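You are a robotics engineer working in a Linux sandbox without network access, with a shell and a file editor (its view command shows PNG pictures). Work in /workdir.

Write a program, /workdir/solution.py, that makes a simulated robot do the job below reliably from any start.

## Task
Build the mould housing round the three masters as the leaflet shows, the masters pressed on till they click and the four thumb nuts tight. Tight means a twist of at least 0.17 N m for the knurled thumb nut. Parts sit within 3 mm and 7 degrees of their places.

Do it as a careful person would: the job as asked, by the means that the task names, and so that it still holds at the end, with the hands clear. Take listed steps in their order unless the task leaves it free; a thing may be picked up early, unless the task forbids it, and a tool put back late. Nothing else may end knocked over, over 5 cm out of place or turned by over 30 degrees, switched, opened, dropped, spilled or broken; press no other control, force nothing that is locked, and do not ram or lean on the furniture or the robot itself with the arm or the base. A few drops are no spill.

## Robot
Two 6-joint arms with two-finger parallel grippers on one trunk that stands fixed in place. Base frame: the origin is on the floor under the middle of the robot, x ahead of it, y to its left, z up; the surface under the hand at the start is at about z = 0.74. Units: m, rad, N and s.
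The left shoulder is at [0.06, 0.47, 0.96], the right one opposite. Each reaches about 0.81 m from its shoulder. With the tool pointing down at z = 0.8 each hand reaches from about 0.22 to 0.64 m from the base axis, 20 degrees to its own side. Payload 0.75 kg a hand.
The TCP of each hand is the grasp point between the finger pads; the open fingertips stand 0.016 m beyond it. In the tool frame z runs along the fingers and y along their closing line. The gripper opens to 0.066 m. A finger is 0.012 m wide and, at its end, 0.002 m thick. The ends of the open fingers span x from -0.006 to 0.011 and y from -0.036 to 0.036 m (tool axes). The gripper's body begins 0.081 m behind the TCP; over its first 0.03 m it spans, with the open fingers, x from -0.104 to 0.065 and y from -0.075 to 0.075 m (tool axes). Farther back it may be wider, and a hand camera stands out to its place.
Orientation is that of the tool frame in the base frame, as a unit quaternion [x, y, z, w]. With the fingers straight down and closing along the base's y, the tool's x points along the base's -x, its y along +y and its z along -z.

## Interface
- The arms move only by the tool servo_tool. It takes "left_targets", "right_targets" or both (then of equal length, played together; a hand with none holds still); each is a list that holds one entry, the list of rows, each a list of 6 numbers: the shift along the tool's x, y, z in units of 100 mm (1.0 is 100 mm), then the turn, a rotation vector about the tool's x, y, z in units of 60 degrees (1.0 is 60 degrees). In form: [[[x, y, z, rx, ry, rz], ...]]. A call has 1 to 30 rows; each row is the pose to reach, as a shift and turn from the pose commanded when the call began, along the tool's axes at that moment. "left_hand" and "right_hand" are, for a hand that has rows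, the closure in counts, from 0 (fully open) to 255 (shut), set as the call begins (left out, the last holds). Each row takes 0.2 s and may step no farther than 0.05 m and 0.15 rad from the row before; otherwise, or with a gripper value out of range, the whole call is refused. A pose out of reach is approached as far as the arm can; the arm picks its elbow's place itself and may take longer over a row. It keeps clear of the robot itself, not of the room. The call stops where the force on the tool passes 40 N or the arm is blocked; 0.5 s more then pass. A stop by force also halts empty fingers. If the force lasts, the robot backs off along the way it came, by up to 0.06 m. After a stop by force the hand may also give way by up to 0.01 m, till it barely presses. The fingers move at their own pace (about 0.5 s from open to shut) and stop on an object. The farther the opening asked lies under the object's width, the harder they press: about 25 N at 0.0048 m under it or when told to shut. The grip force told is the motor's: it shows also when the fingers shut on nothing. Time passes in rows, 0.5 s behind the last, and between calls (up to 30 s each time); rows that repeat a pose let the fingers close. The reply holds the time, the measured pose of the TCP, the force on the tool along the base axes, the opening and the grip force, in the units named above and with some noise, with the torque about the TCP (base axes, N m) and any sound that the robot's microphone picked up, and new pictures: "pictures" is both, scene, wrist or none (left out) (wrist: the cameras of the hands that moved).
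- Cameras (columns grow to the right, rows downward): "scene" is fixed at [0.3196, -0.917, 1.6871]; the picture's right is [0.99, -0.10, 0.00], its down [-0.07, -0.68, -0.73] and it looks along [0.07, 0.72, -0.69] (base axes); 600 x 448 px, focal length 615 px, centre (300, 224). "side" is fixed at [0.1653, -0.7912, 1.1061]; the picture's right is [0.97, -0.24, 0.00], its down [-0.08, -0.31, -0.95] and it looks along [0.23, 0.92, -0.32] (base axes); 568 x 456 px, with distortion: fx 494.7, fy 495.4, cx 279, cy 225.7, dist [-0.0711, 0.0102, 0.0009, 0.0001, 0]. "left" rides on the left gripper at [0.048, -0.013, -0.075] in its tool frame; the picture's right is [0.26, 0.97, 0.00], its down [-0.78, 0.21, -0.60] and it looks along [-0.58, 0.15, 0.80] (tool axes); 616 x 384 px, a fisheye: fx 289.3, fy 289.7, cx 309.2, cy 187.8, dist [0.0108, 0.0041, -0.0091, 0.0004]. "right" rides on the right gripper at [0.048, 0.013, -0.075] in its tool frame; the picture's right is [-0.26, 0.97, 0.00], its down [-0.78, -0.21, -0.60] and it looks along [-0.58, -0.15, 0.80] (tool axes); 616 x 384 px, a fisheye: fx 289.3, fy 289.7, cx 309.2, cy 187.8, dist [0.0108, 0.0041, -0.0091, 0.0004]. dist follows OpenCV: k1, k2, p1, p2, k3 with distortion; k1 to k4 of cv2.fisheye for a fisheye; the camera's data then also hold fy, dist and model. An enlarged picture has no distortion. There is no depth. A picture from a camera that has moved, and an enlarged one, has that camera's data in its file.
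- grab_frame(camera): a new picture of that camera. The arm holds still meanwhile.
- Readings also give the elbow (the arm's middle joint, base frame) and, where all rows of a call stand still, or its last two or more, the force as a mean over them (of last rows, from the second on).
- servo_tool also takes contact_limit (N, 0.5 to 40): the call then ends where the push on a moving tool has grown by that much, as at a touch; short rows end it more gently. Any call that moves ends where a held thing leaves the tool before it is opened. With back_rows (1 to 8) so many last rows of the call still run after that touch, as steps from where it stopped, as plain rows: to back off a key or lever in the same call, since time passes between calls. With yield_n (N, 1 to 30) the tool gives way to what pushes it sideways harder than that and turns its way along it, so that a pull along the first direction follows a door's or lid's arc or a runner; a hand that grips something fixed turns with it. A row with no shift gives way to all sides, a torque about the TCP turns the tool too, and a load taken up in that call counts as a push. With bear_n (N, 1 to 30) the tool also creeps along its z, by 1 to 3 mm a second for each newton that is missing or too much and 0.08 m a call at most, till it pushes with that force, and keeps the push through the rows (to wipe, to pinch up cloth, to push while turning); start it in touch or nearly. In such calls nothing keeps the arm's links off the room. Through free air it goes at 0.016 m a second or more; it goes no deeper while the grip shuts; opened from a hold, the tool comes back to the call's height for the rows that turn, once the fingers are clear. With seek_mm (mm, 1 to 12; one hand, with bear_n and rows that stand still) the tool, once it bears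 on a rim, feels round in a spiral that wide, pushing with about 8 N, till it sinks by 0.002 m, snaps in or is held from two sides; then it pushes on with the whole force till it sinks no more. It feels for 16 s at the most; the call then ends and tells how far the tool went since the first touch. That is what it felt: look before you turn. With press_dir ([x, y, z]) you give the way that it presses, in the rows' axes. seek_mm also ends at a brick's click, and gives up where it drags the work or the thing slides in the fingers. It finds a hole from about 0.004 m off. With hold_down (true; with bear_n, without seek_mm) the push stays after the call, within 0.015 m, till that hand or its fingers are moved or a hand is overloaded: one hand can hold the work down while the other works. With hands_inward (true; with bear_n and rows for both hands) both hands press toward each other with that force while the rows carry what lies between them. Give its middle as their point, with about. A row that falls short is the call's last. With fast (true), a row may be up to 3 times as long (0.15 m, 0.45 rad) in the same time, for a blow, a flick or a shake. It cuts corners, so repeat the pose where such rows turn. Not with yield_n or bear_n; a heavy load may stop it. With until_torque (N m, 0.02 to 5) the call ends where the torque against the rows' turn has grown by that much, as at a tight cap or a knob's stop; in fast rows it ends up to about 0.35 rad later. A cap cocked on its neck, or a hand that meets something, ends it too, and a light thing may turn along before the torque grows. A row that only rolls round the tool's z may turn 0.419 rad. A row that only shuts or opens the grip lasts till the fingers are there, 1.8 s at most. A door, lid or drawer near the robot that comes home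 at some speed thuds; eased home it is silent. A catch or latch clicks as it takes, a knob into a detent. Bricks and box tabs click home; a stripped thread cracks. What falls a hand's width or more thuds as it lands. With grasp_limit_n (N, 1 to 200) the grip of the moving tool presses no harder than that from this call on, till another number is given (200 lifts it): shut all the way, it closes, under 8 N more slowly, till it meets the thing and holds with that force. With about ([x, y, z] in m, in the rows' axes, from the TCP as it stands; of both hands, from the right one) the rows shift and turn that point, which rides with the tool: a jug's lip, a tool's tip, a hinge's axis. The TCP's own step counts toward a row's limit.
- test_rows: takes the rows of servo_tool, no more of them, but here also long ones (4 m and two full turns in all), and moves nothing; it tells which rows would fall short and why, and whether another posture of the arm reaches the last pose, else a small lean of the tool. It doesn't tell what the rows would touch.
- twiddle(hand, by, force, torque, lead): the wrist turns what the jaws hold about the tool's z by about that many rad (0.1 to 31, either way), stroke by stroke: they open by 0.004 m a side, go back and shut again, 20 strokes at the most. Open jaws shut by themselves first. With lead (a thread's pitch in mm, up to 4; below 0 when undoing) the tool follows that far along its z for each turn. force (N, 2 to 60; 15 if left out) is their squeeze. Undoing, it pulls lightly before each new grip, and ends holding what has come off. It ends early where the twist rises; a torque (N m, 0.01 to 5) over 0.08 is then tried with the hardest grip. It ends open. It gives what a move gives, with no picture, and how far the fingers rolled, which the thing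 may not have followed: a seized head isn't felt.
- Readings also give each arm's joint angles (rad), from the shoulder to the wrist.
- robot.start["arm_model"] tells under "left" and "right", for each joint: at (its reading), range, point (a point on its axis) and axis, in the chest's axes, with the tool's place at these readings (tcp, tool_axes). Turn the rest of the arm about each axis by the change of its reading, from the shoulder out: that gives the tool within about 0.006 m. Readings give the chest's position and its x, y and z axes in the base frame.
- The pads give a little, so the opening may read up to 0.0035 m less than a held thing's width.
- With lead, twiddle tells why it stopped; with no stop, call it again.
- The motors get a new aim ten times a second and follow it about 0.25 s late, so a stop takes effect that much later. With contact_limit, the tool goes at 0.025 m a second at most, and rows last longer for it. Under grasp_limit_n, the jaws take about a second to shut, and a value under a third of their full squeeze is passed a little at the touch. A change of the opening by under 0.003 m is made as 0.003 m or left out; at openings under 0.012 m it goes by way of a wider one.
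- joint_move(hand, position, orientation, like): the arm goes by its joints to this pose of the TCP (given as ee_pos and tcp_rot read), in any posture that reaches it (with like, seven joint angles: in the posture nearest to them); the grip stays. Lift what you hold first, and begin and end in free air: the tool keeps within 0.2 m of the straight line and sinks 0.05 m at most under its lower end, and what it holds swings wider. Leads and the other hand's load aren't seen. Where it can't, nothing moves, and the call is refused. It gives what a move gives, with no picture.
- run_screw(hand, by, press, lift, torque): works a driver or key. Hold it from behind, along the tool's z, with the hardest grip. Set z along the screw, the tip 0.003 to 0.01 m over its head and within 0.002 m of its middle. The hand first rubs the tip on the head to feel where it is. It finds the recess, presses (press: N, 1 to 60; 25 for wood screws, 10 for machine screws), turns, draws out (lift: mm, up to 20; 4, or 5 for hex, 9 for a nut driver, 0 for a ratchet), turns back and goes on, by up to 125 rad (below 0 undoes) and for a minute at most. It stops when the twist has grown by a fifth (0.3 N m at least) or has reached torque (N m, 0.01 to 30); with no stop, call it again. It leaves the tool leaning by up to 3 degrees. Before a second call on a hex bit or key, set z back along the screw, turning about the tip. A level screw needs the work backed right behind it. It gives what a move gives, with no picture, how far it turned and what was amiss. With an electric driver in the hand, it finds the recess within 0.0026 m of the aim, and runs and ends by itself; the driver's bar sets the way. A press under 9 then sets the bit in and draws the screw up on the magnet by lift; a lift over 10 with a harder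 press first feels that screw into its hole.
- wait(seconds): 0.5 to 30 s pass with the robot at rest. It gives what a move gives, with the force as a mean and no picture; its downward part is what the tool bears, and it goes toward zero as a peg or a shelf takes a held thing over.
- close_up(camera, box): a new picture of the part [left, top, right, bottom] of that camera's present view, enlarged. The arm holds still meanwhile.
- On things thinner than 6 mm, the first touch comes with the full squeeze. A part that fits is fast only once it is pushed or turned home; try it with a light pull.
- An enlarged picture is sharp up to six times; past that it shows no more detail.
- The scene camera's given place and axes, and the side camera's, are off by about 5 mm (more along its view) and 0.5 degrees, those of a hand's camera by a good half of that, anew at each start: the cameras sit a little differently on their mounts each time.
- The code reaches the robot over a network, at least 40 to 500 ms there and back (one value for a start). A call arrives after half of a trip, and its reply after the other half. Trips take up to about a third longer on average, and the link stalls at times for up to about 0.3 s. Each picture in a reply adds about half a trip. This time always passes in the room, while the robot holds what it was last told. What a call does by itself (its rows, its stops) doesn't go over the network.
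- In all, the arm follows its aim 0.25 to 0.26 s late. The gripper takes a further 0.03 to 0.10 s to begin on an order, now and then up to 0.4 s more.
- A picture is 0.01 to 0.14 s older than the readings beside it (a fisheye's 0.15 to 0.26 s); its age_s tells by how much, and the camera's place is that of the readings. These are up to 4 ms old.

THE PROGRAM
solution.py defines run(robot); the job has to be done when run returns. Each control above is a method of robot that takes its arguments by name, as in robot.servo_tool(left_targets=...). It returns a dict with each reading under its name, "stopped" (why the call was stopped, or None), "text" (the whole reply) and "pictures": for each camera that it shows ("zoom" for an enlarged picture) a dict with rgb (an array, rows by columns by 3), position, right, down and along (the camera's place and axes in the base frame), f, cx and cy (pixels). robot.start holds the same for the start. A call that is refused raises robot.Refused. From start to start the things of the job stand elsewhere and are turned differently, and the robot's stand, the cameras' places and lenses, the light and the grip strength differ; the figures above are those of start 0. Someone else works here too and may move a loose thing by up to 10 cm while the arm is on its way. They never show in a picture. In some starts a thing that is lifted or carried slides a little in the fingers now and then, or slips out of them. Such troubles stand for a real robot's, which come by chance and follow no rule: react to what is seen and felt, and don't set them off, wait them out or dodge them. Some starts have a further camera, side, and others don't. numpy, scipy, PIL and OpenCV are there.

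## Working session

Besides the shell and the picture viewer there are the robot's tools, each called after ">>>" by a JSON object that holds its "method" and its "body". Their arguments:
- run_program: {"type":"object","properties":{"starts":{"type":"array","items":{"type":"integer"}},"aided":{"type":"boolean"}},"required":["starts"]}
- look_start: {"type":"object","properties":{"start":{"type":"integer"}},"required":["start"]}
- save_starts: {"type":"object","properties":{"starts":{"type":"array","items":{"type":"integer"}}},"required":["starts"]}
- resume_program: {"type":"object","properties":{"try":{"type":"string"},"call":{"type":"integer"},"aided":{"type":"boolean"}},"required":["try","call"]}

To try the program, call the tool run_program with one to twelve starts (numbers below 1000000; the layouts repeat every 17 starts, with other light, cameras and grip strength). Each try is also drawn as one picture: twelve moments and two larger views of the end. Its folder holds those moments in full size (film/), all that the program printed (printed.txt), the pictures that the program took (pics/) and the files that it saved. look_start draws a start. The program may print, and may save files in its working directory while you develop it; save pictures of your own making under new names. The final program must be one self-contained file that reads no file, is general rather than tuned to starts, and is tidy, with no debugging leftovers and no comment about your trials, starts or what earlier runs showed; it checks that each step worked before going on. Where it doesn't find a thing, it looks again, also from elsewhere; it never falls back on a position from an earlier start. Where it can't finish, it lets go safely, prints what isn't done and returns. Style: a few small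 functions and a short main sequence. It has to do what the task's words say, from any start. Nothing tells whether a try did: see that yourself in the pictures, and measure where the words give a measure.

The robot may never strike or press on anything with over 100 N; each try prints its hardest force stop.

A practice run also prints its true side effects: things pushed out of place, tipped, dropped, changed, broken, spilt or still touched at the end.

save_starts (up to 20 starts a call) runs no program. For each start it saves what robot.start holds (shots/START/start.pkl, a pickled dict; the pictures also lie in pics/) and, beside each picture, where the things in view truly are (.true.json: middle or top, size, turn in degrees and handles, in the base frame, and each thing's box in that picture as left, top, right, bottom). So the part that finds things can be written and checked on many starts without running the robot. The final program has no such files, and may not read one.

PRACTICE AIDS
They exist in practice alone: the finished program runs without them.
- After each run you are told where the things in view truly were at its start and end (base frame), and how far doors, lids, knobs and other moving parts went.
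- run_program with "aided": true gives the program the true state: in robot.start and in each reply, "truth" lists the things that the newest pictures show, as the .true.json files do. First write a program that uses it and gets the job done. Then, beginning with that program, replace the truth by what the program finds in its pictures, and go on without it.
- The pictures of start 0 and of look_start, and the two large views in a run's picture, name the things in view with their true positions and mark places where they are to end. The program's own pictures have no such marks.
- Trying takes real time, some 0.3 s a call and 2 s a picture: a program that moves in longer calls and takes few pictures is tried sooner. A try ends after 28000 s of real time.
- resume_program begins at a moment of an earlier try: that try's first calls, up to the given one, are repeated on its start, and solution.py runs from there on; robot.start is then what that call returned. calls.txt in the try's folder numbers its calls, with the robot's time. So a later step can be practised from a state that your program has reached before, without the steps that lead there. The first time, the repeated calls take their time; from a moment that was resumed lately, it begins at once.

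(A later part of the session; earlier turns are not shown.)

```bash
cd /workdir; ls src; wc src/*; cat mk.sh
```

```text
a_math.py
ba_shapes.py
bb_kit.py
c_vision.py
d_arm.py
e_calib.py
f_scene.py
g_bench.py
h_plan.py
i_find.py
j_hands.py
k_nuts.py
m_main.py
   121    424   3316 src/a_math.py
   132    729   5895 src/ba_shapes.py
   146   1120   8015 src/bb_kit.py
   212   1369  10861 src/c_vision.py
   185   1067   9100 src/d_arm.py
    98    618   4920 src/e_calib.py
    91    616   4590 src/f_scene.py
   162   1034   7860 src/g_bench.py
   203   1512  11677 src/h_plan.py
   165   1147   9365 src/i_find.py
   364   2285  17138 src/j_hands.py
   159    986   7718 src/k_nuts.py
   174    911   7638 src/m_main.py
  2212  13818 108093 total
#!/bin/bash
# ./mk.sh ["python statements appended"]
cd /workdir; cat src/[a-p]*.py exp/lib.py > solution.py; echo "$1" >> solution.py; python3 -m py_compile solution.py && echo built
```

```bash
cd /workdir; cat src/a*.py src/d_arm.py src/g_bench.py
```

```text
import contextlib
import functools
import itertools
import re

import cv2
import numpy as np
from scipy.spatial import ConvexHull
from scipy.spatial.transform import Rotation

MM = 0.001
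DEG = np.pi / 180
UP = np.array([0.0, 0.0, 1.0])


class Trouble(Exception):
    """A step did not work out."""


# ---------------------------------------------------------------- rigid motions

def unit(v):
    v = np.asarray(v, float)
    return v / np.maximum(np.linalg.norm(v, axis=-1, keepdims=True), 1e-12)


def pose(p=(0, 0, 0), R=np.eye(3)):
    """The 4 x 4 matrix of a place and a rotation; stacks of either give a stack."""
    p = np.asarray(p, float)
    T = np.zeros(np.broadcast_shapes(p.shape[:-1], R.shape[:-2]) + (4, 4))
    T[..., :3, :3], T[..., :3, 3], T[..., 3, 3] = R, p, 1
    return T


def shift(x=0.0, y=0.0, z=0.0):
    return pose(np.stack(np.broadcast_arrays(x, y, z), -1))


def turn(vector):
    vector = np.asarray(vector, float)
    return pose(R=Rotation.from_rotvec(vector.reshape(-1, 3)).as_matrix().reshape(vector.shape + (3,)))


def rot_x(a):
    return turn(np.multiply.outer(a, (1, 0, 0)))


def rot_y(a):
    return turn(np.multiply.outer(a, (0, 1, 0)))


def rot_z(a):
    return turn(np.multiply.outer(a, (0, 0, 1)))


def inv(T):
    R = np.swapaxes(T[..., :3, :3], -1, -2)
    return pose(-(R @ T[..., :3, 3:])[..., 0], R)


def apply(T, points):
    points = np.asarray(points, float)
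    if points.ndim == 1:
        return T[..., :3, :3] @ points + T[..., :3, 3]
    return points @ np.swapaxes(T[..., :3, :3], -1, -2) + T[..., None, :3, 3]


def about(point, T):
    """The motion T, made about a point instead of the origin."""
    return pose(point) @ T @ pose(-np.asarray(point))


def to_vector(T):
    """Shift and rotation vector of a pose."""
    turns = Rotation.from_matrix(T[..., :3, :3].reshape(-1, 3, 3)).as_rotvec()
    return np.concatenate([T[..., :3, 3], turns.reshape(T.shape[:-2] + (3,))], -1)


def from_vector(v):
    return pose(v[..., :3], turn(v[..., 3:])[..., :3, :3])


def tidied(T):
    """A pose rid of the rounding errors that repeated products build up."""
    return from_vector(to_vector(T))


def between(A, B, shares):
    """Poses at these shares of the straight way from A to B."""
    return A @ from_vector(np.multiply.outer(shares, to_vector(inv(A) @ B)))


def gap(A, B):
    """Distance and angle between two poses."""
    v = to_vector(inv(A) @ B)
    return np.linalg.norm(v[..., :3], axis=-1), np.linalg.norm(v[..., 3:], axis=-1)


def swing(a, b):
    """The shortest turn that takes direction a to direction b."""
    return turn(unit(np.cross(a, b)) * np.arctan2(np.linalg.norm(np.cross(a, b)), np.dot(a, b)))


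def wrap(a, period=2 * np.pi):
    return (a + period / 2) % period - period / 2


def best_of(options):
    """The option whose first entry is the greatest."""
    return max(options, key=lambda option: option[0])


def doubt(shift_mm, turn_deg):
    """Covariance of a pose from its standard deviations, one for all axes or one for each."""
    return np.diag(np.r_[np.ones(3) * shift_mm * MM, np.ones(3) * turn_deg * DEG] ** 2)


def seen_from(T, spread):
    """A covariance given along the base's axes, along those of a pose."""
    turned = np.kron(np.eye(2), T[:3, :3].T)
    return turned @ spread @ turned.T


# ---------------------------------------------------------------- arms

UPPER_ARM, ELBOW_OFFSET, FOREARM, HAND = 0.3, 0.05955, 0.3, 0.19975
JOINT_LOW = np.array([-2.9, -1.7, 0.33, -2.7, 0.2, -2.95])
JOINT_HIGH = np.array([2.9, 1.25, 3.0, 2.7, 2.12, 2.95])
FRICTION = np.array([[4, 2, 9, 3, 3, 4], [0, 22, 0, 0, 0, 0]]) * 1e-3
WEIGHT = np.array([[0, 2, -6, 0, -2, 0], [0, -52, 0, 0, 0, 0]]) * 1e-3
STIFFNESS = np.array([43, 265, 227, 10.4, 37, 10.4])
OPENING, SIDE_LIMIT, CAMERA_MOUNT = 66 * MM, 0.56, np.array([48.2, -12.8, -74.6]) * MM


def forward(shoulder, q):
    """Tool pose at these six joint angles."""
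    q = np.moveaxis(q, -1, 0)
    elbow = pose(shoulder) @ rot_z(q[0]) @ rot_y(q[1]) @ shift(ELBOW_OFFSET, 0, UPPER_ARM)
    wrist = elbow @ rot_y(q[2]) @ rot_z(q[3]) @ shift(z=FOREARM)
    return wrist @ rot_y(q[4]) @ rot_z(q[5]) @ shift(z=HAND)


def backward(shoulder, T):
    """Joint angles for a tool pose, with the elbow up."""
    x, y, z = np.moveaxis(T[..., :3, 3] - HAND * T[..., :3, 2] - shoulder, -1, 0)
    upper, slant = np.hypot(ELBOW_OFFSET, UPPER_ARM), np.arctan2(ELBOW_OFFSET, UPPER_ARM)
    bend = np.arccos(np.clip((x * x + y * y + z * z - upper ** 2 - FOREARM ** 2) / (2 * upper * FOREARM), -1, 1))
    waist = np.arctan2(y, x)
    lift = np.arctan2(np.hypot(x, y), z) - np.arctan2(FOREARM * np.sin(bend), upper + FOREARM * np.cos(bend)) - slant
    R = inv(rot_z(waist) @ rot_y(lift + bend + slant)) @ T
    return np.stack([waist, lift, bend + slant, np.arctan2(R[..., 1, 2], R[..., 0, 2]),
                     np.arccos(np.clip(R[..., 2, 2], -1, 1)), np.arctan2(R[..., 2, 1], -R[..., 2, 0])], -1)


def corrected(shoulder, T, errors):
    """Where the tool truly is at a reading, given the errors of the joints' zeros and of the shoulder's place."""
    return forward(shoulder + errors[6:], backward(shoulder, T) + errors[:6])


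def hand_down(p, roll=0.0, lean=0.0, heading=0.0):
    """The tool pointing down, its camera toward the robot; then rolled, and leaned toward a heading."""
    return pose(p) @ rot_z(heading) @ rot_y(-lean) @ rot_z(roll - heading) @ rot_y(np.pi)


class Arm:
    """One arm. All poses are true ones: the readings and commands are corrected by the joints' offsets."""

    def __init__(self, bench, name):
        self.bench, self.robot, self.name = bench, bench.robot, name
        self.side = 1 if name == "left" else -1
        self.shoulder = np.array([0.06, 0.47 * self.side, 0.96])
        self.errors, self.droop, self.held, self.hold = np.zeros(9), np.zeros(6), None, None
        self.take(self.robot.start)
        self.aim, self.adrift, self.unlucky = self.read, True, []
        self.lens = View(self.robot.start["pictures"][name])
        self.eye = inv(self.read) @ self.lens.T
        self.mount = pose(CAMERA_MOUNT * (1, self.side, 1), self.eye[:3, :3])
        self.bias = pose((self.read - self.lens.T @ inv(self.mount))[:3, 3])

    def listen(self, reply):
        for line in reply["text"].splitlines():
            self.bench.sounds += re.findall("snap|click|pop", line) if line.startswith("heard") else []

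    def take(self, reply):
        turned = Rotation.from_quat(reply[self.name + "_tcp_rot"]).as_matrix()
        self.reply, self.read = reply, pose(reply[self.name + "_ee_pos"], turned)
        self.listen(reply)

    def corrected(self, T):
        return corrected(self.shoulder, T, self.errors)

    @property
    def tool(self):
        return self.corrected(self.read)

    @property
    def target(self):
        return self.corrected(self.aim)

    @property
    def width(self):
        return self.reply[self.name + "_width"]

    @property
    def load(self):
        return self.reply[self.name + "_force"][2]

    @property
    def holding(self):
        return self.held is not None and self.width > 0.35 * self.held.kind.widths.min()

    @property
    def fingers(self):
        return finger_shape(round(self.width / 2 / MM))

    def joints(self, T):
        return backward(self.shoulder + self.errors[6:], T) - self.errors[:6]

    def slack(self, T):
        """How far the joints stay from their limits, and the wrist from the table's side; below zero is out of reach."""
        q = self.joints(T)
        beside = SIDE_LIMIT - abs(T[..., 1, 3] - HAND * T[..., 1, 2])
        return np.minimum(np.minimum(q - JOINT_LOW, JOINT_HIGH - q).min(-1), 10 * beside)

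    def play(self, poses, opening=None, fast=False):
        """Command a run of poses, one for each row; tells whether it ran to its end."""
        options = {"fast": True} if fast else {}
        if opening is not None:
            options[self.name + "_hand"] = int(round(255 * np.clip(1 - opening / OPENING, 0, 1)))
        stops = np.r_[[self.aim], forward(self.shoulder, self.joints(np.reshape(poses, (-1, 4, 4))))]
        steps, angles = gap(stops[:-1], stops[1:])
        counts = np.maximum(steps / 0.048, angles / (0.44 if fast else 0.145)).astype(int) + 1
        aims = np.concatenate([between(a, b, np.arange(1, n + 1) / n) for a, b, n in zip(stops, stops[1:], counts)])
        for part in np.array_split(aims, (len(aims) + 20) // 21):
            rows = to_vector(inv(self.aim) @ part) / np.repeat([0.1, np.pi / 3], 3)
            self.take(self.robot.servo_tool(**{self.name + "_targets": [rows.tolist()]}, **options))
            if self.reply["stopped"]:
                for arm in self.bench.arms:
                    arm.take(self.reply)
                    arm.aim, arm.adrift = arm.read, True
                return False
            self.aim = part[-1]
        return True

    def drive(self, joints, opening=None, fast=False):
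        return self.play(forward(self.shoulder + self.errors[6:], joints + self.errors[:6]), opening, fast)

    def follow(self, poses, opening=None, rest=1, free=True, fast=False):
        """Go through poses, commanding each joint ahead by as much as friction and weight hold it back."""
        q = self.joints(np.r_[[self.tool], poses])
        reach = np.hypot(*(poses[:, :3, 3] - HAND * poses[:, :3, 2] - self.shoulder)[:, :2].T)[:, None]
        friction, weight = (base + reach * rate for base, rate in (FRICTION, WEIGHT))
        sense = np.tanh(np.diff(q, axis=0) / 0.004)
        ahead = q[1:] + friction * sense + weight + self.droop
        done = self.drive(np.r_[ahead, ahead[[-1] * rest]], opening, fast)
        if done and free and len(poses) > 4:
            self.droop += np.clip(q[-1] - self.joints(self.tool), -0.01, 0.01) * (0, 0.3, 0.3, 0, 0.2, 0)
        return done

    def rates(self, point):
        """How a point on the tool moves, and how the tool turns, for each joint."""
        tool = self.tool
        moved = forward(self.shoulder + self.errors[6:], self.joints(tool) + self.errors[:6] + 1e-6 * np.eye(6))
        return np.c_[apply(moved, point) - apply(tool, point), to_vector(moved @ inv(tool))[:, 3:]].T / 1e-6

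    def grip(self, opening):
        return self.play(self.target, opening)

    def zero(self):
        """Make the commanded pose a known one."""
        turned = Rotation.from_matrix(self.aim[:3, :3]).as_quat()
        self.take(self.robot.joint_move(hand=self.name, position=self.aim[:3, 3].tolist(), orientation=turned.tolist(),
                                        like=list(self.reply[self.name + "_joint angles"])))
        self.adrift = False

    def way(self, start, end, step=0.04, angle=0.13):
        """Poses along the even motion of all joints from one pose to another."""
        shoulder = self.shoulder + self.errors[6:]
        q = backward(shoulder, np.array([start, end]))
        count = 1
        while True:
            poses = forward(shoulder, np.linspace(q[0], q[1], count + 1))
            steps, angles = gap(poses[:-1], poses[1:])
            excess = max(steps.max() / step, angles.max() / angle)
            if excess <= 1:
                return poses[1:]
            count = int(np.ceil(count * excess))

    def view(self, reply, camera):
        """A picture with the camera's true place and the fingers before it; it also tells how far the arm has crept."""
        view = View(reply["pictures"][camera])
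        self.read = self.bias @ view.T @ inv(self.mount)
        self.listen(reply)
        view.read, view.T, view.screens = self.read, self.tool @ self.eye, [(self.fingers, self.tool)]
        return view

    def look(self, points=None, margin=12):
        """A picture, enlarged round the points if some are given."""
        if points is None:
            return self.view(self.robot.grab_frame(camera=self.name), self.name)
        pixels = np.clip(self.lens.project(apply(inv(self.tool @ self.eye), points)), 0, self.lens.size)
        distance = np.linalg.norm(np.mean(points, 0) - (self.tool @ self.eye)[:3, 3])
        half = np.clip(max(np.ptp(pixels, axis=0).max() / 2 + margin, 13 / distance), 55, 170)
        middle = np.clip((pixels.min(0) + pixels.max(0)) / 2, half, self.lens.size - half)
        box = [int(edge) for edge in np.r_[middle - half, middle + half]]
        return self.view(self.robot.close_up(camera=self.name, box=box), "zoom")


# ---------------------------------------------------------------- moving about

class Bench:
    """The two arms and what is known of the things before them."""

    def __init__(self, robot):
        self.robot, self.sounds = robot, []
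        self.arms = [Arm(self, name) for name in ("left", "right")]
        self.things, self.slots, self.blind, self.calibration = [], leaflet(), True, None
        self.board = self.plate = shift(0.47, 0, PLATE_HEIGHT)

    def move_plate(self, T):
        for thing in self.things:
            if thing.slot is not None:
                thing.T = tidied(T @ inv(self.plate) @ thing.T)
        self.plate = tidied(T)

    def other(self, arm):
        return self.arms[arm is self.arms[0]]

    def relief(self, *without, also=()):
        held = [arm.held for arm in self.arms]
        things = [thing for thing in self.things if thing not in without and thing not in held]
        return Relief(self.board, self.plate, things + list(also), self.leaflet_edge(), self.blind)

    def leaflet_edge(self):
        """How far the hands may go toward the leaflet, all along the board: farther where a part lies out there."""
        y = np.arange(-0.6, 0.6, 0.01)
        edge = np.full_like(y, LEAFLET_EDGE * MM)
        for thing in self.things:
            x, middle = apply(inv(self.board), thing.T[:3, 3])[:2]
            edge = np.maximum(edge, min(x + 0.035, 0.21) - 0.4 * np.maximum(abs(y - middle) - 0.03, 0))
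        return y, edge


def screens(bench, T, thing=None):
    """What may hide a thing at a pose: the racks, other things close to it, and the fingers that hold it."""
    near = [t for t in bench.things if t is not thing and np.linalg.norm(t.T[:3, 3] - T[:3, 3]) < 0.13]
    hands = [(arm.fingers, arm.tool) for arm in bench.arms if thing and arm.held is thing]
    return [(t.kind.shape, t.T) for t in near] + [(FITTINGS, bench.board)] + hands


def load_points(arm):
    points = hand_points(round(arm.width / 2 / MM))
    if arm.held is None:
        return points
    return np.r_[points, apply(arm.hold, arm.held.kind.shape.skin(4 * MM))]


def hand_gap(tool, half_opening, poses):
    """How far a hand at each of these poses stays from one at the tool's pose."""
    points = apply(inv(tool) @ poses, np.r_[PALM.skin(25 * MM), finger_shape(6).skin(20 * MM)])
    return np.minimum(PALM.distance(points), finger_shape(half_opening).distance(points)).min(-1)


def rest_pose(arm):
    return hand_down((0.22, 0.44 * arm.side, 1.0))


def raised(arm, T, height):
    """A pose this much higher, drawn in toward the shoulder as far as the arm's reach demands."""
    inward = unit((arm.shoulder - T[:3, 3]) * (1, 1, 0))
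    poses = pose(height * UP + np.outer(np.arange(0, 0.1, 0.005), inward)) @ T
    return poses[np.argmax(arm.slack(poses) > 0.02)]


def route(bench, arm, goal):
    """A clear way to a pose: straight by the joints, or over the top."""
    relief, points, start = bench.relief(), load_points(arm), arm.tool
    best, far = (0, None), np.hypot(*(goal - start)[:2, 3]) > 0.04
    least = [max(bench.board[2, 3] + LOOSE_TOP - apply(T, points)[:, 2].min(), 0) * far for T in (start, goal)]
    for rise, drop in np.add(sorted(itertools.product((0, 0.03, 0.06, 0.1, 0.16), repeat=2), key=sum), least):
        stops = [start] + [raised(arm, T, h) for T, h in ((start, rise), (goal, drop)) if h] + [goal]
        legs = [arm.way(a, b, 8 * MM, 0.05) for a, b in zip(stops, stops[1:])]
        fine = np.concatenate(legs)
        room = relief.room(fine, points)
        room[:min(np.argmax(room > 0), len(legs[0]) - 1) if rise else 0] = 1
        inner = relief.room(shift(z=-10 * MM) @ fine, points)[4:-4]
        level = room.min() and room.min() + min(inner, default=3)
        if level > best[0]:
            best = level, stops
        if level >= min(room[0], room[-1]) + 3:
            break
    if not best[0]:
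        raise Trouble("no clear way for the " + arm.name + " arm")
    return np.concatenate([arm.way(a, b) for a, b in zip(best[1], best[1][1:])])


def travel(bench, arm, goal, opening=None):
    if not arm.follow(route(bench, arm, goal), opening, 2) or gap(arm.tool, goal)[0] > 28 * MM:
        raise Trouble("the " + arm.name + " arm was stopped on its way")


def park(bench, arm):
    if gap(arm.tool, rest_pose(arm))[0] > 0.03:
        travel(bench, arm, rest_pose(arm))
    if arm.adrift:
        arm.zero()


def viewpoints(bench, arm, point, distances, leans=(0, 20, 40)):
    """Poses within reach and clear of everything in which the camera sees a point just past the fingertips."""
    heading = np.arctan2(*(point - arm.shoulder)[1::-1])
    poses = np.array([hand_down((0, 0, 0), heading + roll * DEG, lean * DEG, heading + side * DEG)
                      for roll in range(-150, 151, 30) for lean in leans for side in (-50, 0, 50)[lean == 0:3 - (lean == 0)]])
    sight = unit(FINGERTIP - arm.eye[:3, 3])
    poses = np.concatenate([pose(point - apply(poses, arm.eye[:3, 3] + distance * sight)) @ poses for distance in distances])
    poses = poses[arm.slack(poses) > 0.08]
    return poses[bench.relief().room(shift(z=-10 * MM) @ poses, load_points(arm)) == 3]


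def find_plate(bench, arm):
    """Look down from one place after another till the plate is seen, stripe and all."""
    for x, y, roll in [(0.3, 0.15, 0), (0.4, 0.2, -0.4), (0.28, 0.05, 0.3), (0.36, 0.33, -0.8), (0.42, 0.1, -1.2)]:
        T = hand_down((x, y * arm.side, 1.06), roll * arm.side, 0.15, -0.7 * arm.side)
        if arm.slack(T) < 0:
            continue
        travel(bench, arm, T)
        view = arm.look()
        guess = spot_plate(view)
        fits = [sight_plate(view, guess @ rot_z(half_turn)) for half_turn in (0, np.pi)]
        stripes = [apply(fit.T, np.linspace((-62.5, -50, 0), (-62.5, 50, 0), 21) * MM) for fit in fits]
        reds = [(view.clear(s) & (tone_level(view.sample(view.pixels(s)), "red") > 30)).sum() for s in stripes]
        if max(reds) > 7 and fits[np.argmax(reds)].support > 0.4:
            return fits[np.argmax(reds)].T
    raise Trouble("the base plate is not found")


def calibrate(bench, arm, count=8):
    """Sight the plate from postures that differ as much as possible, and solve for the arm's errors."""
    poses = viewpoints(bench, arm, bench.plate[:3, 3], (0.21, 0.26), (0, 15, 30, 45))
    joints = arm.joints(poses) * (3, 3, 3, 2, 2, 1)
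    chosen = [np.argmin(abs(joints[:, 5]))]
    while len(chosen) < count:
        chosen.append(np.linalg.norm(joints[:, None] - joints[chosen], axis=2).min(1).argmax())
    views = []
    for T in poses[sorted(chosen, key=lambda k: joints[k, 5])]:
        travel(bench, arm, T)
        views.append(arm.look(apply(arm.tool, arm.fingers.corners[arm.fingers.corners[:, 2] > 0]), 35))
    fits = [sight_plate(view, bench.plate) for view in views]
    least = max(0.4, 0.7 * max(fit.support for fit in fits))
    good = [(view, fit) for view, fit in zip(views, fits) if fit.support > least]
    if len(good) < count / 2 + 1:
        raise Trouble("the plate is seen too seldom to calibrate the " + arm.name + " arm")
    for view, fit in good:
        bench.calibration.add(arm, view, fit)
    bench.calibration.eyes[bench.arms.index(arm)] = fit_fingers(arm, views[::3])
    bench.calibration.solve()
    bench.board = bench.plate = bench.calibration.plate


def overview(bench, arm, x, y, distance=0.3):
    """A wide picture round a place of the board, as much from above as the arm can."""
    poses = viewpoints(bench, arm, apply(bench.board, (x * MM, y * MM, -BOARD_DEPTH * MM)), (distance,), (0, 12, 24, 36))
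    if not len(poses):
        return []
    cameras = poses @ arm.eye
    cost = 3 * cameras[:, 2, 2] + abs(cameras[:, 0, 0]) + 0.2 * abs(arm.joints(poses) - arm.joints(arm.tool)).max(1)
    travel(bench, arm, poses[cost.argmin()], OPENING)
    return [arm.look()]
```

```bash
cd /workdir; cat src/j_hands.py
```

```text
# ---------------------------------------------------------------- fine motions

class Approach:
    """Toward a goal along a line in short steps, steered by the readings so that given points keep to that line."""

    EASE = np.array([1.3, 2, 3, 10, 10, 12]) * 1e-3

    def __init__(self, arm, goal, points=(FINGERTIP,), axis=UP):
        self.arm, self.goal, self.points, self.axis = arm, goal, np.array(points), axis
        self.focus, self.at_ease, self.stray_at_touch = self.points.mean(0), None, 0
        self.across = np.eye(3) - np.outer(axis, axis)

    @property
    def miss(self):
        return (apply(self.goal, self.focus) - apply(self.arm.tool, self.focus)) @ self.across

    @property
    def height(self):
        return (apply(self.arm.tool, self.focus) - apply(self.goal, self.focus)) @ self.axis

    @property
    def stray(self):
        return np.linalg.norm((apply(self.arm.tool, self.points) - apply(self.goal, self.points)) @ self.across, axis=1).max()

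    @property
    def floor(self):
        """The lowest level, from just under the goal upward, that the joints allow."""
        levels = np.arange(-5, 20) * MM
        return levels[np.argmax(self.arm.slack(pose(np.outer(levels, self.axis)) @ self.goal) > 0.025)]

    @property
    def lag(self):
        return self.arm.joints(self.arm.target) - self.arm.joints(self.arm.tool)

    def command(self, changes):
        if not self.arm.drive(self.arm.joints(self.arm.target) + changes):
            raise Trouble("the " + self.arm.name + " arm was stopped")

    def step(self, rise, gain=0.6):
        """Move along the line; sideways it is mostly the wrist that steers, as it has the least friction."""
        along, rates = np.eye(3) - self.across, self.arm.rates(self.focus)
        miss = np.r_[self.miss, to_vector(self.goal @ inv(self.arm.tool))[3:]]
        care = (np.kron(np.diag([1, 0]), self.across / (0.3 * MM) ** 2 + along / (2 * MM) ** 2)
                + np.kron(np.diag([0, 1]), self.across / (0.45 * DEG) ** 2 + along / (0.15 * DEG) ** 2))
        steer = np.linalg.solve(rates.T @ care @ rates + np.diag(self.EASE ** -2), rates.T @ care @ miss)
        self.command(gain * steer + np.linalg.solve(rates, np.r_[rise * self.axis, 0, 0, 0]))

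    def push(self, force, rows=1):
        """Have the joints' springs add a force to what the hand bears on."""
        if self.at_ease is None:
            self.at_ease = self.lag
        self.command(np.outer(np.arange(1, rows + 1) / rows, force @ self.arm.rates(self.focus)[:3] / STIFFNESS))

    def ease(self):
        """Take the push off again, slowly."""
        if self.at_ease is not None:
            self.command(np.outer(np.linspace(0.2, 1, 5), self.at_ease - self.lag))
        self.at_ease = None

    def swoop(self, level, opening=None):
        """Go to a level without steering."""
        end = pose(level * self.axis) @ self.goal
        count = int(max(gap(self.arm.tool, end) / np.array([10 * MM, 0.1]))) + 2
        if not self.arm.follow(between(self.arm.tool, end, np.arange(1, count + 1) / count), opening):
            raise Trouble("the " + self.arm.name + " arm was stopped")

    def sink(self, level, step=3 * MM, leeway=np.inf):
        """Go on to a level, pausing to line up when farther than leeway off; tells whether nothing was in the way."""
        mark, idle, pauses, free = self.height, 0, 8, np.clip(self.arm.load, 1.5, 4)
        while self.height > level + 0.7 * MM:
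            touching = self.arm.load > free + 2
            pause = pauses > 0 and self.stray > leeway and not touching
            drop = 0 if pause else np.clip(self.height - level, 1.2 * MM, step)
            self.step(-drop, 0.2 if touching else 0.7 if pause else 0.6)
            idle, pauses = idle + drop, pauses - pause
            if self.height < mark - 0.8 * MM:
                mark, idle, free = self.height, 0, min(max(self.arm.load, 1.5), free + 0.5)
            if self.arm.load > free + 8 or idle > 5 * MM and self.arm.load > free + 3.5 or idle > 16 * MM:
                self.stray_at_touch = self.stray
                self.step(idle + 2 * MM, 0)
                return False
        return True

    def line_up(self, tolerance, tries=7):
        for _ in range(tries):
            if self.stray < tolerance:
                break
            self.step(0, 0.7)

    def climb(self, level, step=8 * MM):
        for _ in range(20):
            if self.height > level:
                break
            self.step(step if self.arm.load > -2 else min(step, 4.5 * MM))


# ---------------------------------------------------------------- picking and placing

def match(views, shape, T, spread, covers, turns):
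    """Fit a shape near a pose, searching a little wider, and in these turns, if it does not match well at once."""
    fit = fit_pose(views, shape, T, spread, covers, (24, 14, 7, 4))
    if fit.support >= FAIR_MATCH:
        return fit
    variances, axes = np.linalg.eigh(spread[:3, :3])
    slides = np.mgrid[0:1, -8:9, -8:9].reshape(3, -1).T * 0.5 * np.sqrt(variances) @ (T[:3, :3] @ axes).T
    starts = [slid(views, shape, T @ turned, slides, 4, covers)[1] for turned in turns]
    fits = [fit_pose(views, shape, start, spread, covers, (14, 7, 4)) for start in starts]
    return best_of([(fit.support + 0.05, fit)] + [(other.support, other) for other in fits])[1]


def sight(bench, arm, thing, spread, turns=(np.eye(4),)):
    """Refine a thing's pose in a new picture; gives that picture if it matched."""
    view = arm.look(thing.corners, 25)
    if arm.held is thing:
        thing.T = arm.tool @ arm.hold
    fit = match([view], thing.kind.shape, thing.T, spread, screens(bench, thing.T, thing), turns)
    debug_fit(bench, arm, view, thing, fit)
    if fit.support <= GOOD_MATCH:
        return None
    thing.T = fit.T
    return view


def sight_lying(bench, arm, thing):
    """Refine the pose of a thing that lies on the ground; the rim of a nut's collar tells which way up it lies."""
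    tilt = 1.5 if gap(settled(bench, thing.kind, thing.T), thing.T)[1] < 2 * DEG else 5
    turns = inv(thing.T) @ about(thing.T[:3, 3], rot_z(np.array([0, -15, 15, -30, 30]) * DEG)) @ thing.T
    view = sight(bench, arm, thing, seen_from(thing.T, doubt((3, 3, tilt / 2), (tilt, tilt, 5))), turns)
    if not view:
        raise Trouble("the " + thing.kind.name + " is not where it was")
    if thing.kind is NUT and abs(thing.T[2, 2]) > 0.85:
        overturned = thing.T[2, 2] < 0
        rim = fit_pose([view], COLLAR, thing.T @ OVERTURN if overturned else thing.T, doubt(1, 0.1))
        if overturned != (rim.support > 0.47):
            thing.T = settled(bench, NUT, thing.T @ OVERTURN)


def track_plate(bench, views, spread=2 * MM, turns=(np.eye(4),)):
    """Measure anew where the plate stands, as it can slide: by the frame once that is on, and then by itself."""
    fits, leeway = [], np.inf
    for frame in [thing for thing in bench.things if thing.kind is FRAME and thing.slot] + [None]:
        shape, T = (FRAME.shape, frame.T) if frame else (PLATE, bench.plate)
        covers = [(thing.kind.shape, thing.T) for thing in bench.things if thing is not frame]
        fits.append(match(views, shape, T, doubt((spread / MM,) * 2 + (0.02,), (0.005, 0.005, spread / 3 / MM)), covers, turns))
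        debug_plate(bench, views[0], fits[-1], covers, shape)
        if fits[-1].support > FAIR_MATCH and gap(fits[-1].T, T)[0] < leeway:
            bench.move_plate(fits[-1].T @ inv(T) @ bench.plate)
            spread, turns, leeway = 1.2 * MM, (), 2.4 * MM
    if max(fit.support for fit in fits) < GOOD_MATCH and fits[0].count > 40:
        raise Trouble("the base plate is not where it was")


def look_at_slot(bench, arm, slot):
    size = np.maximum(slot.kind.half[:2].max(), 35 * MM) / MM
    track_plate(bench, [arm.look(apply(bench.plate, slot.T[:3, 3]) + block((-size, size), (-size, size), (-35, 0)))])


def inspect(bench, arm):
    """Measure how the part sits in the fingers."""
    thing = arm.held
    thing.T = arm.tool @ arm.hold
    turns = inv(arm.hold) @ about(PINCH, rot_y(np.array([0, -10, 10, -20, 20, -32, 32]) * DEG)) @ arm.hold
    if not arm.holding or not sight(bench, arm, thing, seen_from(arm.hold, doubt((1.5, 0.4, 1.5), (1, 4, 1))), turns):
        raise Trouble("the " + thing.kind.name + " is not seen in the hand")
    arm.hold = inv(arm.tool) @ thing.T


def close_on(arm, thing, like, number):
    """Shut the fingers on a thing, which comes to lie square and midway between them."""
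    kind = thing.kind
    arm.grip(0)
    arm.grip(0)
    if abs(arm.width + 1.5 * MM - kind.widths[number]) > 3.5 * MM:
        raise Trouble("the fingers missed the " + kind.name)
    hold = inv(arm.tool) @ thing.T @ kind.likes[like]
    pinch = hold @ kind.grasps[number] @ pose(PINCH)
    squared = about(pinch[:3, 3], swing(pinch[:3, 1], (0, 1, 0)))
    arm.held, arm.hold = thing, shift(y=-pinch[1, 3]) @ squared @ hold


def pick(bench, arm, thing, skew, like, number):
    """Take a part up; tells whether it did, as it does not if the part is seen to lie the other way up."""
    kind = thing.kind
    expected = thing.T @ kind.likes[like]
    park(bench, bench.other(arm))
    top = thing.corners[:, 2].max() - apply(expected @ kind.grasps[number], FINGERTIP)[2]
    travel(bench, arm, raised(arm, skewed(thing, expected @ kind.grasps[number], skew), top + 18 * MM), kind.widths[number] + 2 * SPARE)
    sight_lying(bench, arm, thing)
    turns = gap(thing.T @ kind.likes, expected)[1]
    if turns.min() > 120 * DEG:
        return False
    like = turns.argmin()
    approach = Approach(arm, skewed(thing, thing.T @ kind.likes[like] @ kind.grasps[number], skew))
    approach.swoop(top + 4 * MM)
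    approach.sink(6 * MM, 6 * MM)
    approach.sink(0 if top > 4 * MM else -3 * MM)
    if approach.height > 3 * MM:
        approach.swoop(top + 18 * MM)
        raise Trouble("the fingers cannot get round the " + kind.name)
    approach.line_up(1.2 * MM, 3)
    close_on(arm, thing, like, number)
    approach.climb(14 * MM if kind in WALLS else 4 * MM)
    approach.swoop(35 * MM)
    inspect(bench, arm)
    return True


def let_go(bench, arm, spare=SPARE):
    """Open the fingers and draw them up clear of the part."""
    thing, approach = arm.held, Approach(arm, arm.tool)
    thing.T, arm.held = arm.tool @ arm.hold, None
    arm.follow(arm.tool[None], arm.width + 1.5 * MM + 2 * spare, 2)
    top = thing.corners[:, 2].max() - apply(arm.tool, FINGERTIP)[2]
    approach.climb(min(top, 12 * MM))
    approach.swoop(top + 20 * MM)


def bring(bench, arm, T):
    """Carry the part to a pose and see how it sits in the fingers."""
    travel(bench, arm, T @ inv(arm.hold))
    inspect(bench, arm)


def unveiling(arm, T, point):
    """A pose of the held part, moved aside as far as it takes for the camera to see a point past it."""
    camera = inv(arm.hold) @ arm.eye
    for U in pose(np.outer(np.arange(0, 36, 5) * MM, unit((T @ camera)[:3, 1] * (1, 1, 0)))) @ T:
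        if arm.slack(U @ inv(arm.hold)) > 0.02 and not arm.held.kind.shape.hides(camera[:3, 3], apply(inv(U), [point]), 3 * MM)[0]:
            return U
    return T


def lowering(arm, T):
    """The approach that takes the held part down to a pose, steered by its lowest points."""
    corners = arm.held.kind.shape.corners
    heights = apply(T, corners)[:, 2]
    return Approach(arm, T @ inv(arm.hold), apply(arm.hold, corners[heights < heights.min() + 2 * MM]))


def put_down(bench, arm, T):
    bring(bench, arm, shift(z=20 * MM) @ T)
    thing, approach = arm.held, lowering(arm, T)
    approach.swoop(7 * MM)
    approach.sink(-4 * MM)
    if approach.height > 5 * MM:
        raise Trouble("the " + thing.kind.name + " does not get down to the board")
    let_go(bench, arm)
    thing.T = settled(bench, thing.kind, thing.T)
    sight_lying(bench, arm, thing)


def hand_over(bench, giver, T, like, number):
    """Pass a wall to the other hand in the air."""
    taker, thing = bench.other(giver), giver.held
    grasp = thing.kind.likes[like] @ thing.kind.grasps[number]
    bring(bench, giver, T)
    travel(bench, taker, thing.T @ grasp @ shift(z=-45 * MM), 24 * MM)
    sight(bench, taker, thing, doubt(1.5, 1))
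    goal = thing.T @ grasp
    approach = Approach(taker, goal, axis=-goal[:3, 2])
    approach.swoop(8 * MM)
    approach.line_up(2 * MM, 3)
    approach.swoop(0)
    approach.line_up(1 * MM, 4)
    close_on(taker, thing, like, number)
    giver.held = None
    giver.grip(giver.width + 21 * MM)
    Approach(giver, giver.tool, axis=-giver.tool[:3, 2]).swoop(50 * MM)
    park(bench, giver)
    inspect(bench, taker)
    return taker


def onto_stud(approach):
    """Touch the stud's tip with the nut till that happens in line with it; tells whether the nut then stands on it."""
    for _ in range(4):
        if approach.sink(-4.3 * MM, 1.5 * MM, 0.8 * MM):
            return False
        if approach.stray_at_touch < 1.1 * MM and approach.height < 4.5 * MM:
            break
        approach.line_up(0.6 * MM)
    return -3 * MM < approach.height < 4.5 * MM


def into_slot(approach, slot, leniency):
    """Lower a part into its slot; tells whether it got so far down that it will slide the rest."""
    floor = approach.floor if slot.slide else -5 * MM
    if approach.sink(slot.entry - 4 * MM, 1.5 * MM):
        approach.sink(min(max(floor + 5 * MM, 6 * MM), slot.entry), 7 * MM)
        approach.sink(floor, 2.5 * MM)
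    return approach.height < max(floor + 7.2 * MM, 10 * MM * (slot.kind in WALLS)) + leniency


def insert(bench, arm, slot, seat):
    """Set the part into its slot, lifting it and aiming anew each time it catches."""
    bench.sounds.clear()
    nut, holds = slot.kind is NUT, []
    for attempt in range(4 if nut else 8):
        aside = rot_z(2.4 * attempt)[:3, 0] * 0.45 * MM * np.sqrt(max(attempt - 1, 0))
        above = shift(z=slot.entry + 20 * MM) @ bench.plate @ seat
        bring(bench, arm, unveiling(arm, above, apply(bench.plate, seat[:3, 3]) - 5 * MM * UP) if nut else above)
        holds.append(arm.hold)
        if slot.kind in WALLS and gap(holds[0], arm.hold)[1] > 8 * DEG:
            raise Trouble("the " + slot.kind.name + " has turned in the fingers")
        look_at_slot(bench, arm, slot)
        approach = lowering(arm, pose(aside) @ bench.plate @ seat)
        approach.swoop(slot.entry + 10 * MM)
        approach.sink(slot.entry + 2.5 * MM, 2 * MM)
        approach.line_up(0.5 * MM)
        debug_step(approach, "gate")
        done = onto_stud(approach) if nut else into_slot(approach, slot, 0.25 * MM * attempt)
        debug_step(approach, "end")
        if done:
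            return approach
        approach.climb(slot.entry + 3 * MM)
        approach.swoop(slot.entry + 20 * MM)
    raise Trouble("the " + slot.kind.name + " does not go in")


def clicked(bench):
    """Whether a master was heard to go home, and not to come off again."""
    return bench.sounds[-1:] in (["snap"], ["click"])


def push_till_click(bench, approach, most):
    """Push down harder and harder, and sideways against the way that the master tips, till it clicks or slips."""
    lowest = approach.height - 3 * MM
    for _ in range(most // 4 + 3):
        if clicked(bench) or approach.height < lowest or np.linalg.norm(approach.miss) > 5 * MM:
            break
        approach.push(0.5 * approach.miss / MM - np.clip(most - approach.arm.load, 0, 4) * UP)
        debug_step(approach, "press")
    approach.ease()


def prodding(arm, relief, point, leans):
    """Poses of the shut hand with its tip on a point, and how badly each suits a push straight down."""
    turns = rot_z(np.arange(24)[:, None] * 15 * DEG) @ rot_y(np.pi + np.r_[0, leans, np.negative(leans)] * DEG)
    poses = pose(point) @ turns.reshape(-1, 4, 4) @ pose(-FINGERTIP)
    askew = abs(np.cross(unit((point - arm.shoulder) * (1, 1, 0)), poses[:, :3, 2])[:, 2])
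    return poses, strain(arm, relief, shift(z=5 * MM) @ poses, 0) + 8 * askew


def press_home(bench, thing):
    """Press a master on with the shut fingers on its top."""
    kind, relief, top = thing.kind, bench.relief(thing), thing.kind.half[2] * UP
    poses, costs = map(np.array, zip(*(prodding(arm, relief, apply(thing.T, top), (10, 20, 30, 40)) for arm in bench.arms)))
    costs += 8 * (1 + poses[..., 2, 2]) + [np.dot((3, 0.15), gap(arm.tool, poses[0])) for arm in bench.arms]
    side, number = np.unravel_index(costs.argmin(), costs.shape)
    arm, hold = bench.arms[side], pose(-apply(thing.T, top)) @ poses[side, number]
    park(bench, bench.other(arm))
    travel(bench, arm, shift(z=22 * MM) @ poses[side, number], 30 * MM)
    if not sight(bench, arm, thing, doubt((1.5, 1.5, 0.3), (1.5, 1.5, 0.01 if kind.round else 2))):
        raise Trouble("the " + kind.name + " is not seen on its peg")
    approach = Approach(arm, pose(apply(thing.T, top)) @ hold)
    approach.swoop(13 * MM, 0)
    approach.sink(5.5 * MM)
    approach.line_up(0.5 * MM, 4)
    approach.sink(-3 * MM, 2 * MM)
    push_till_click(bench, approach, 32)
    approach.climb(approach.height + 3 * MM)
    approach.swoop(25 * MM)
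```

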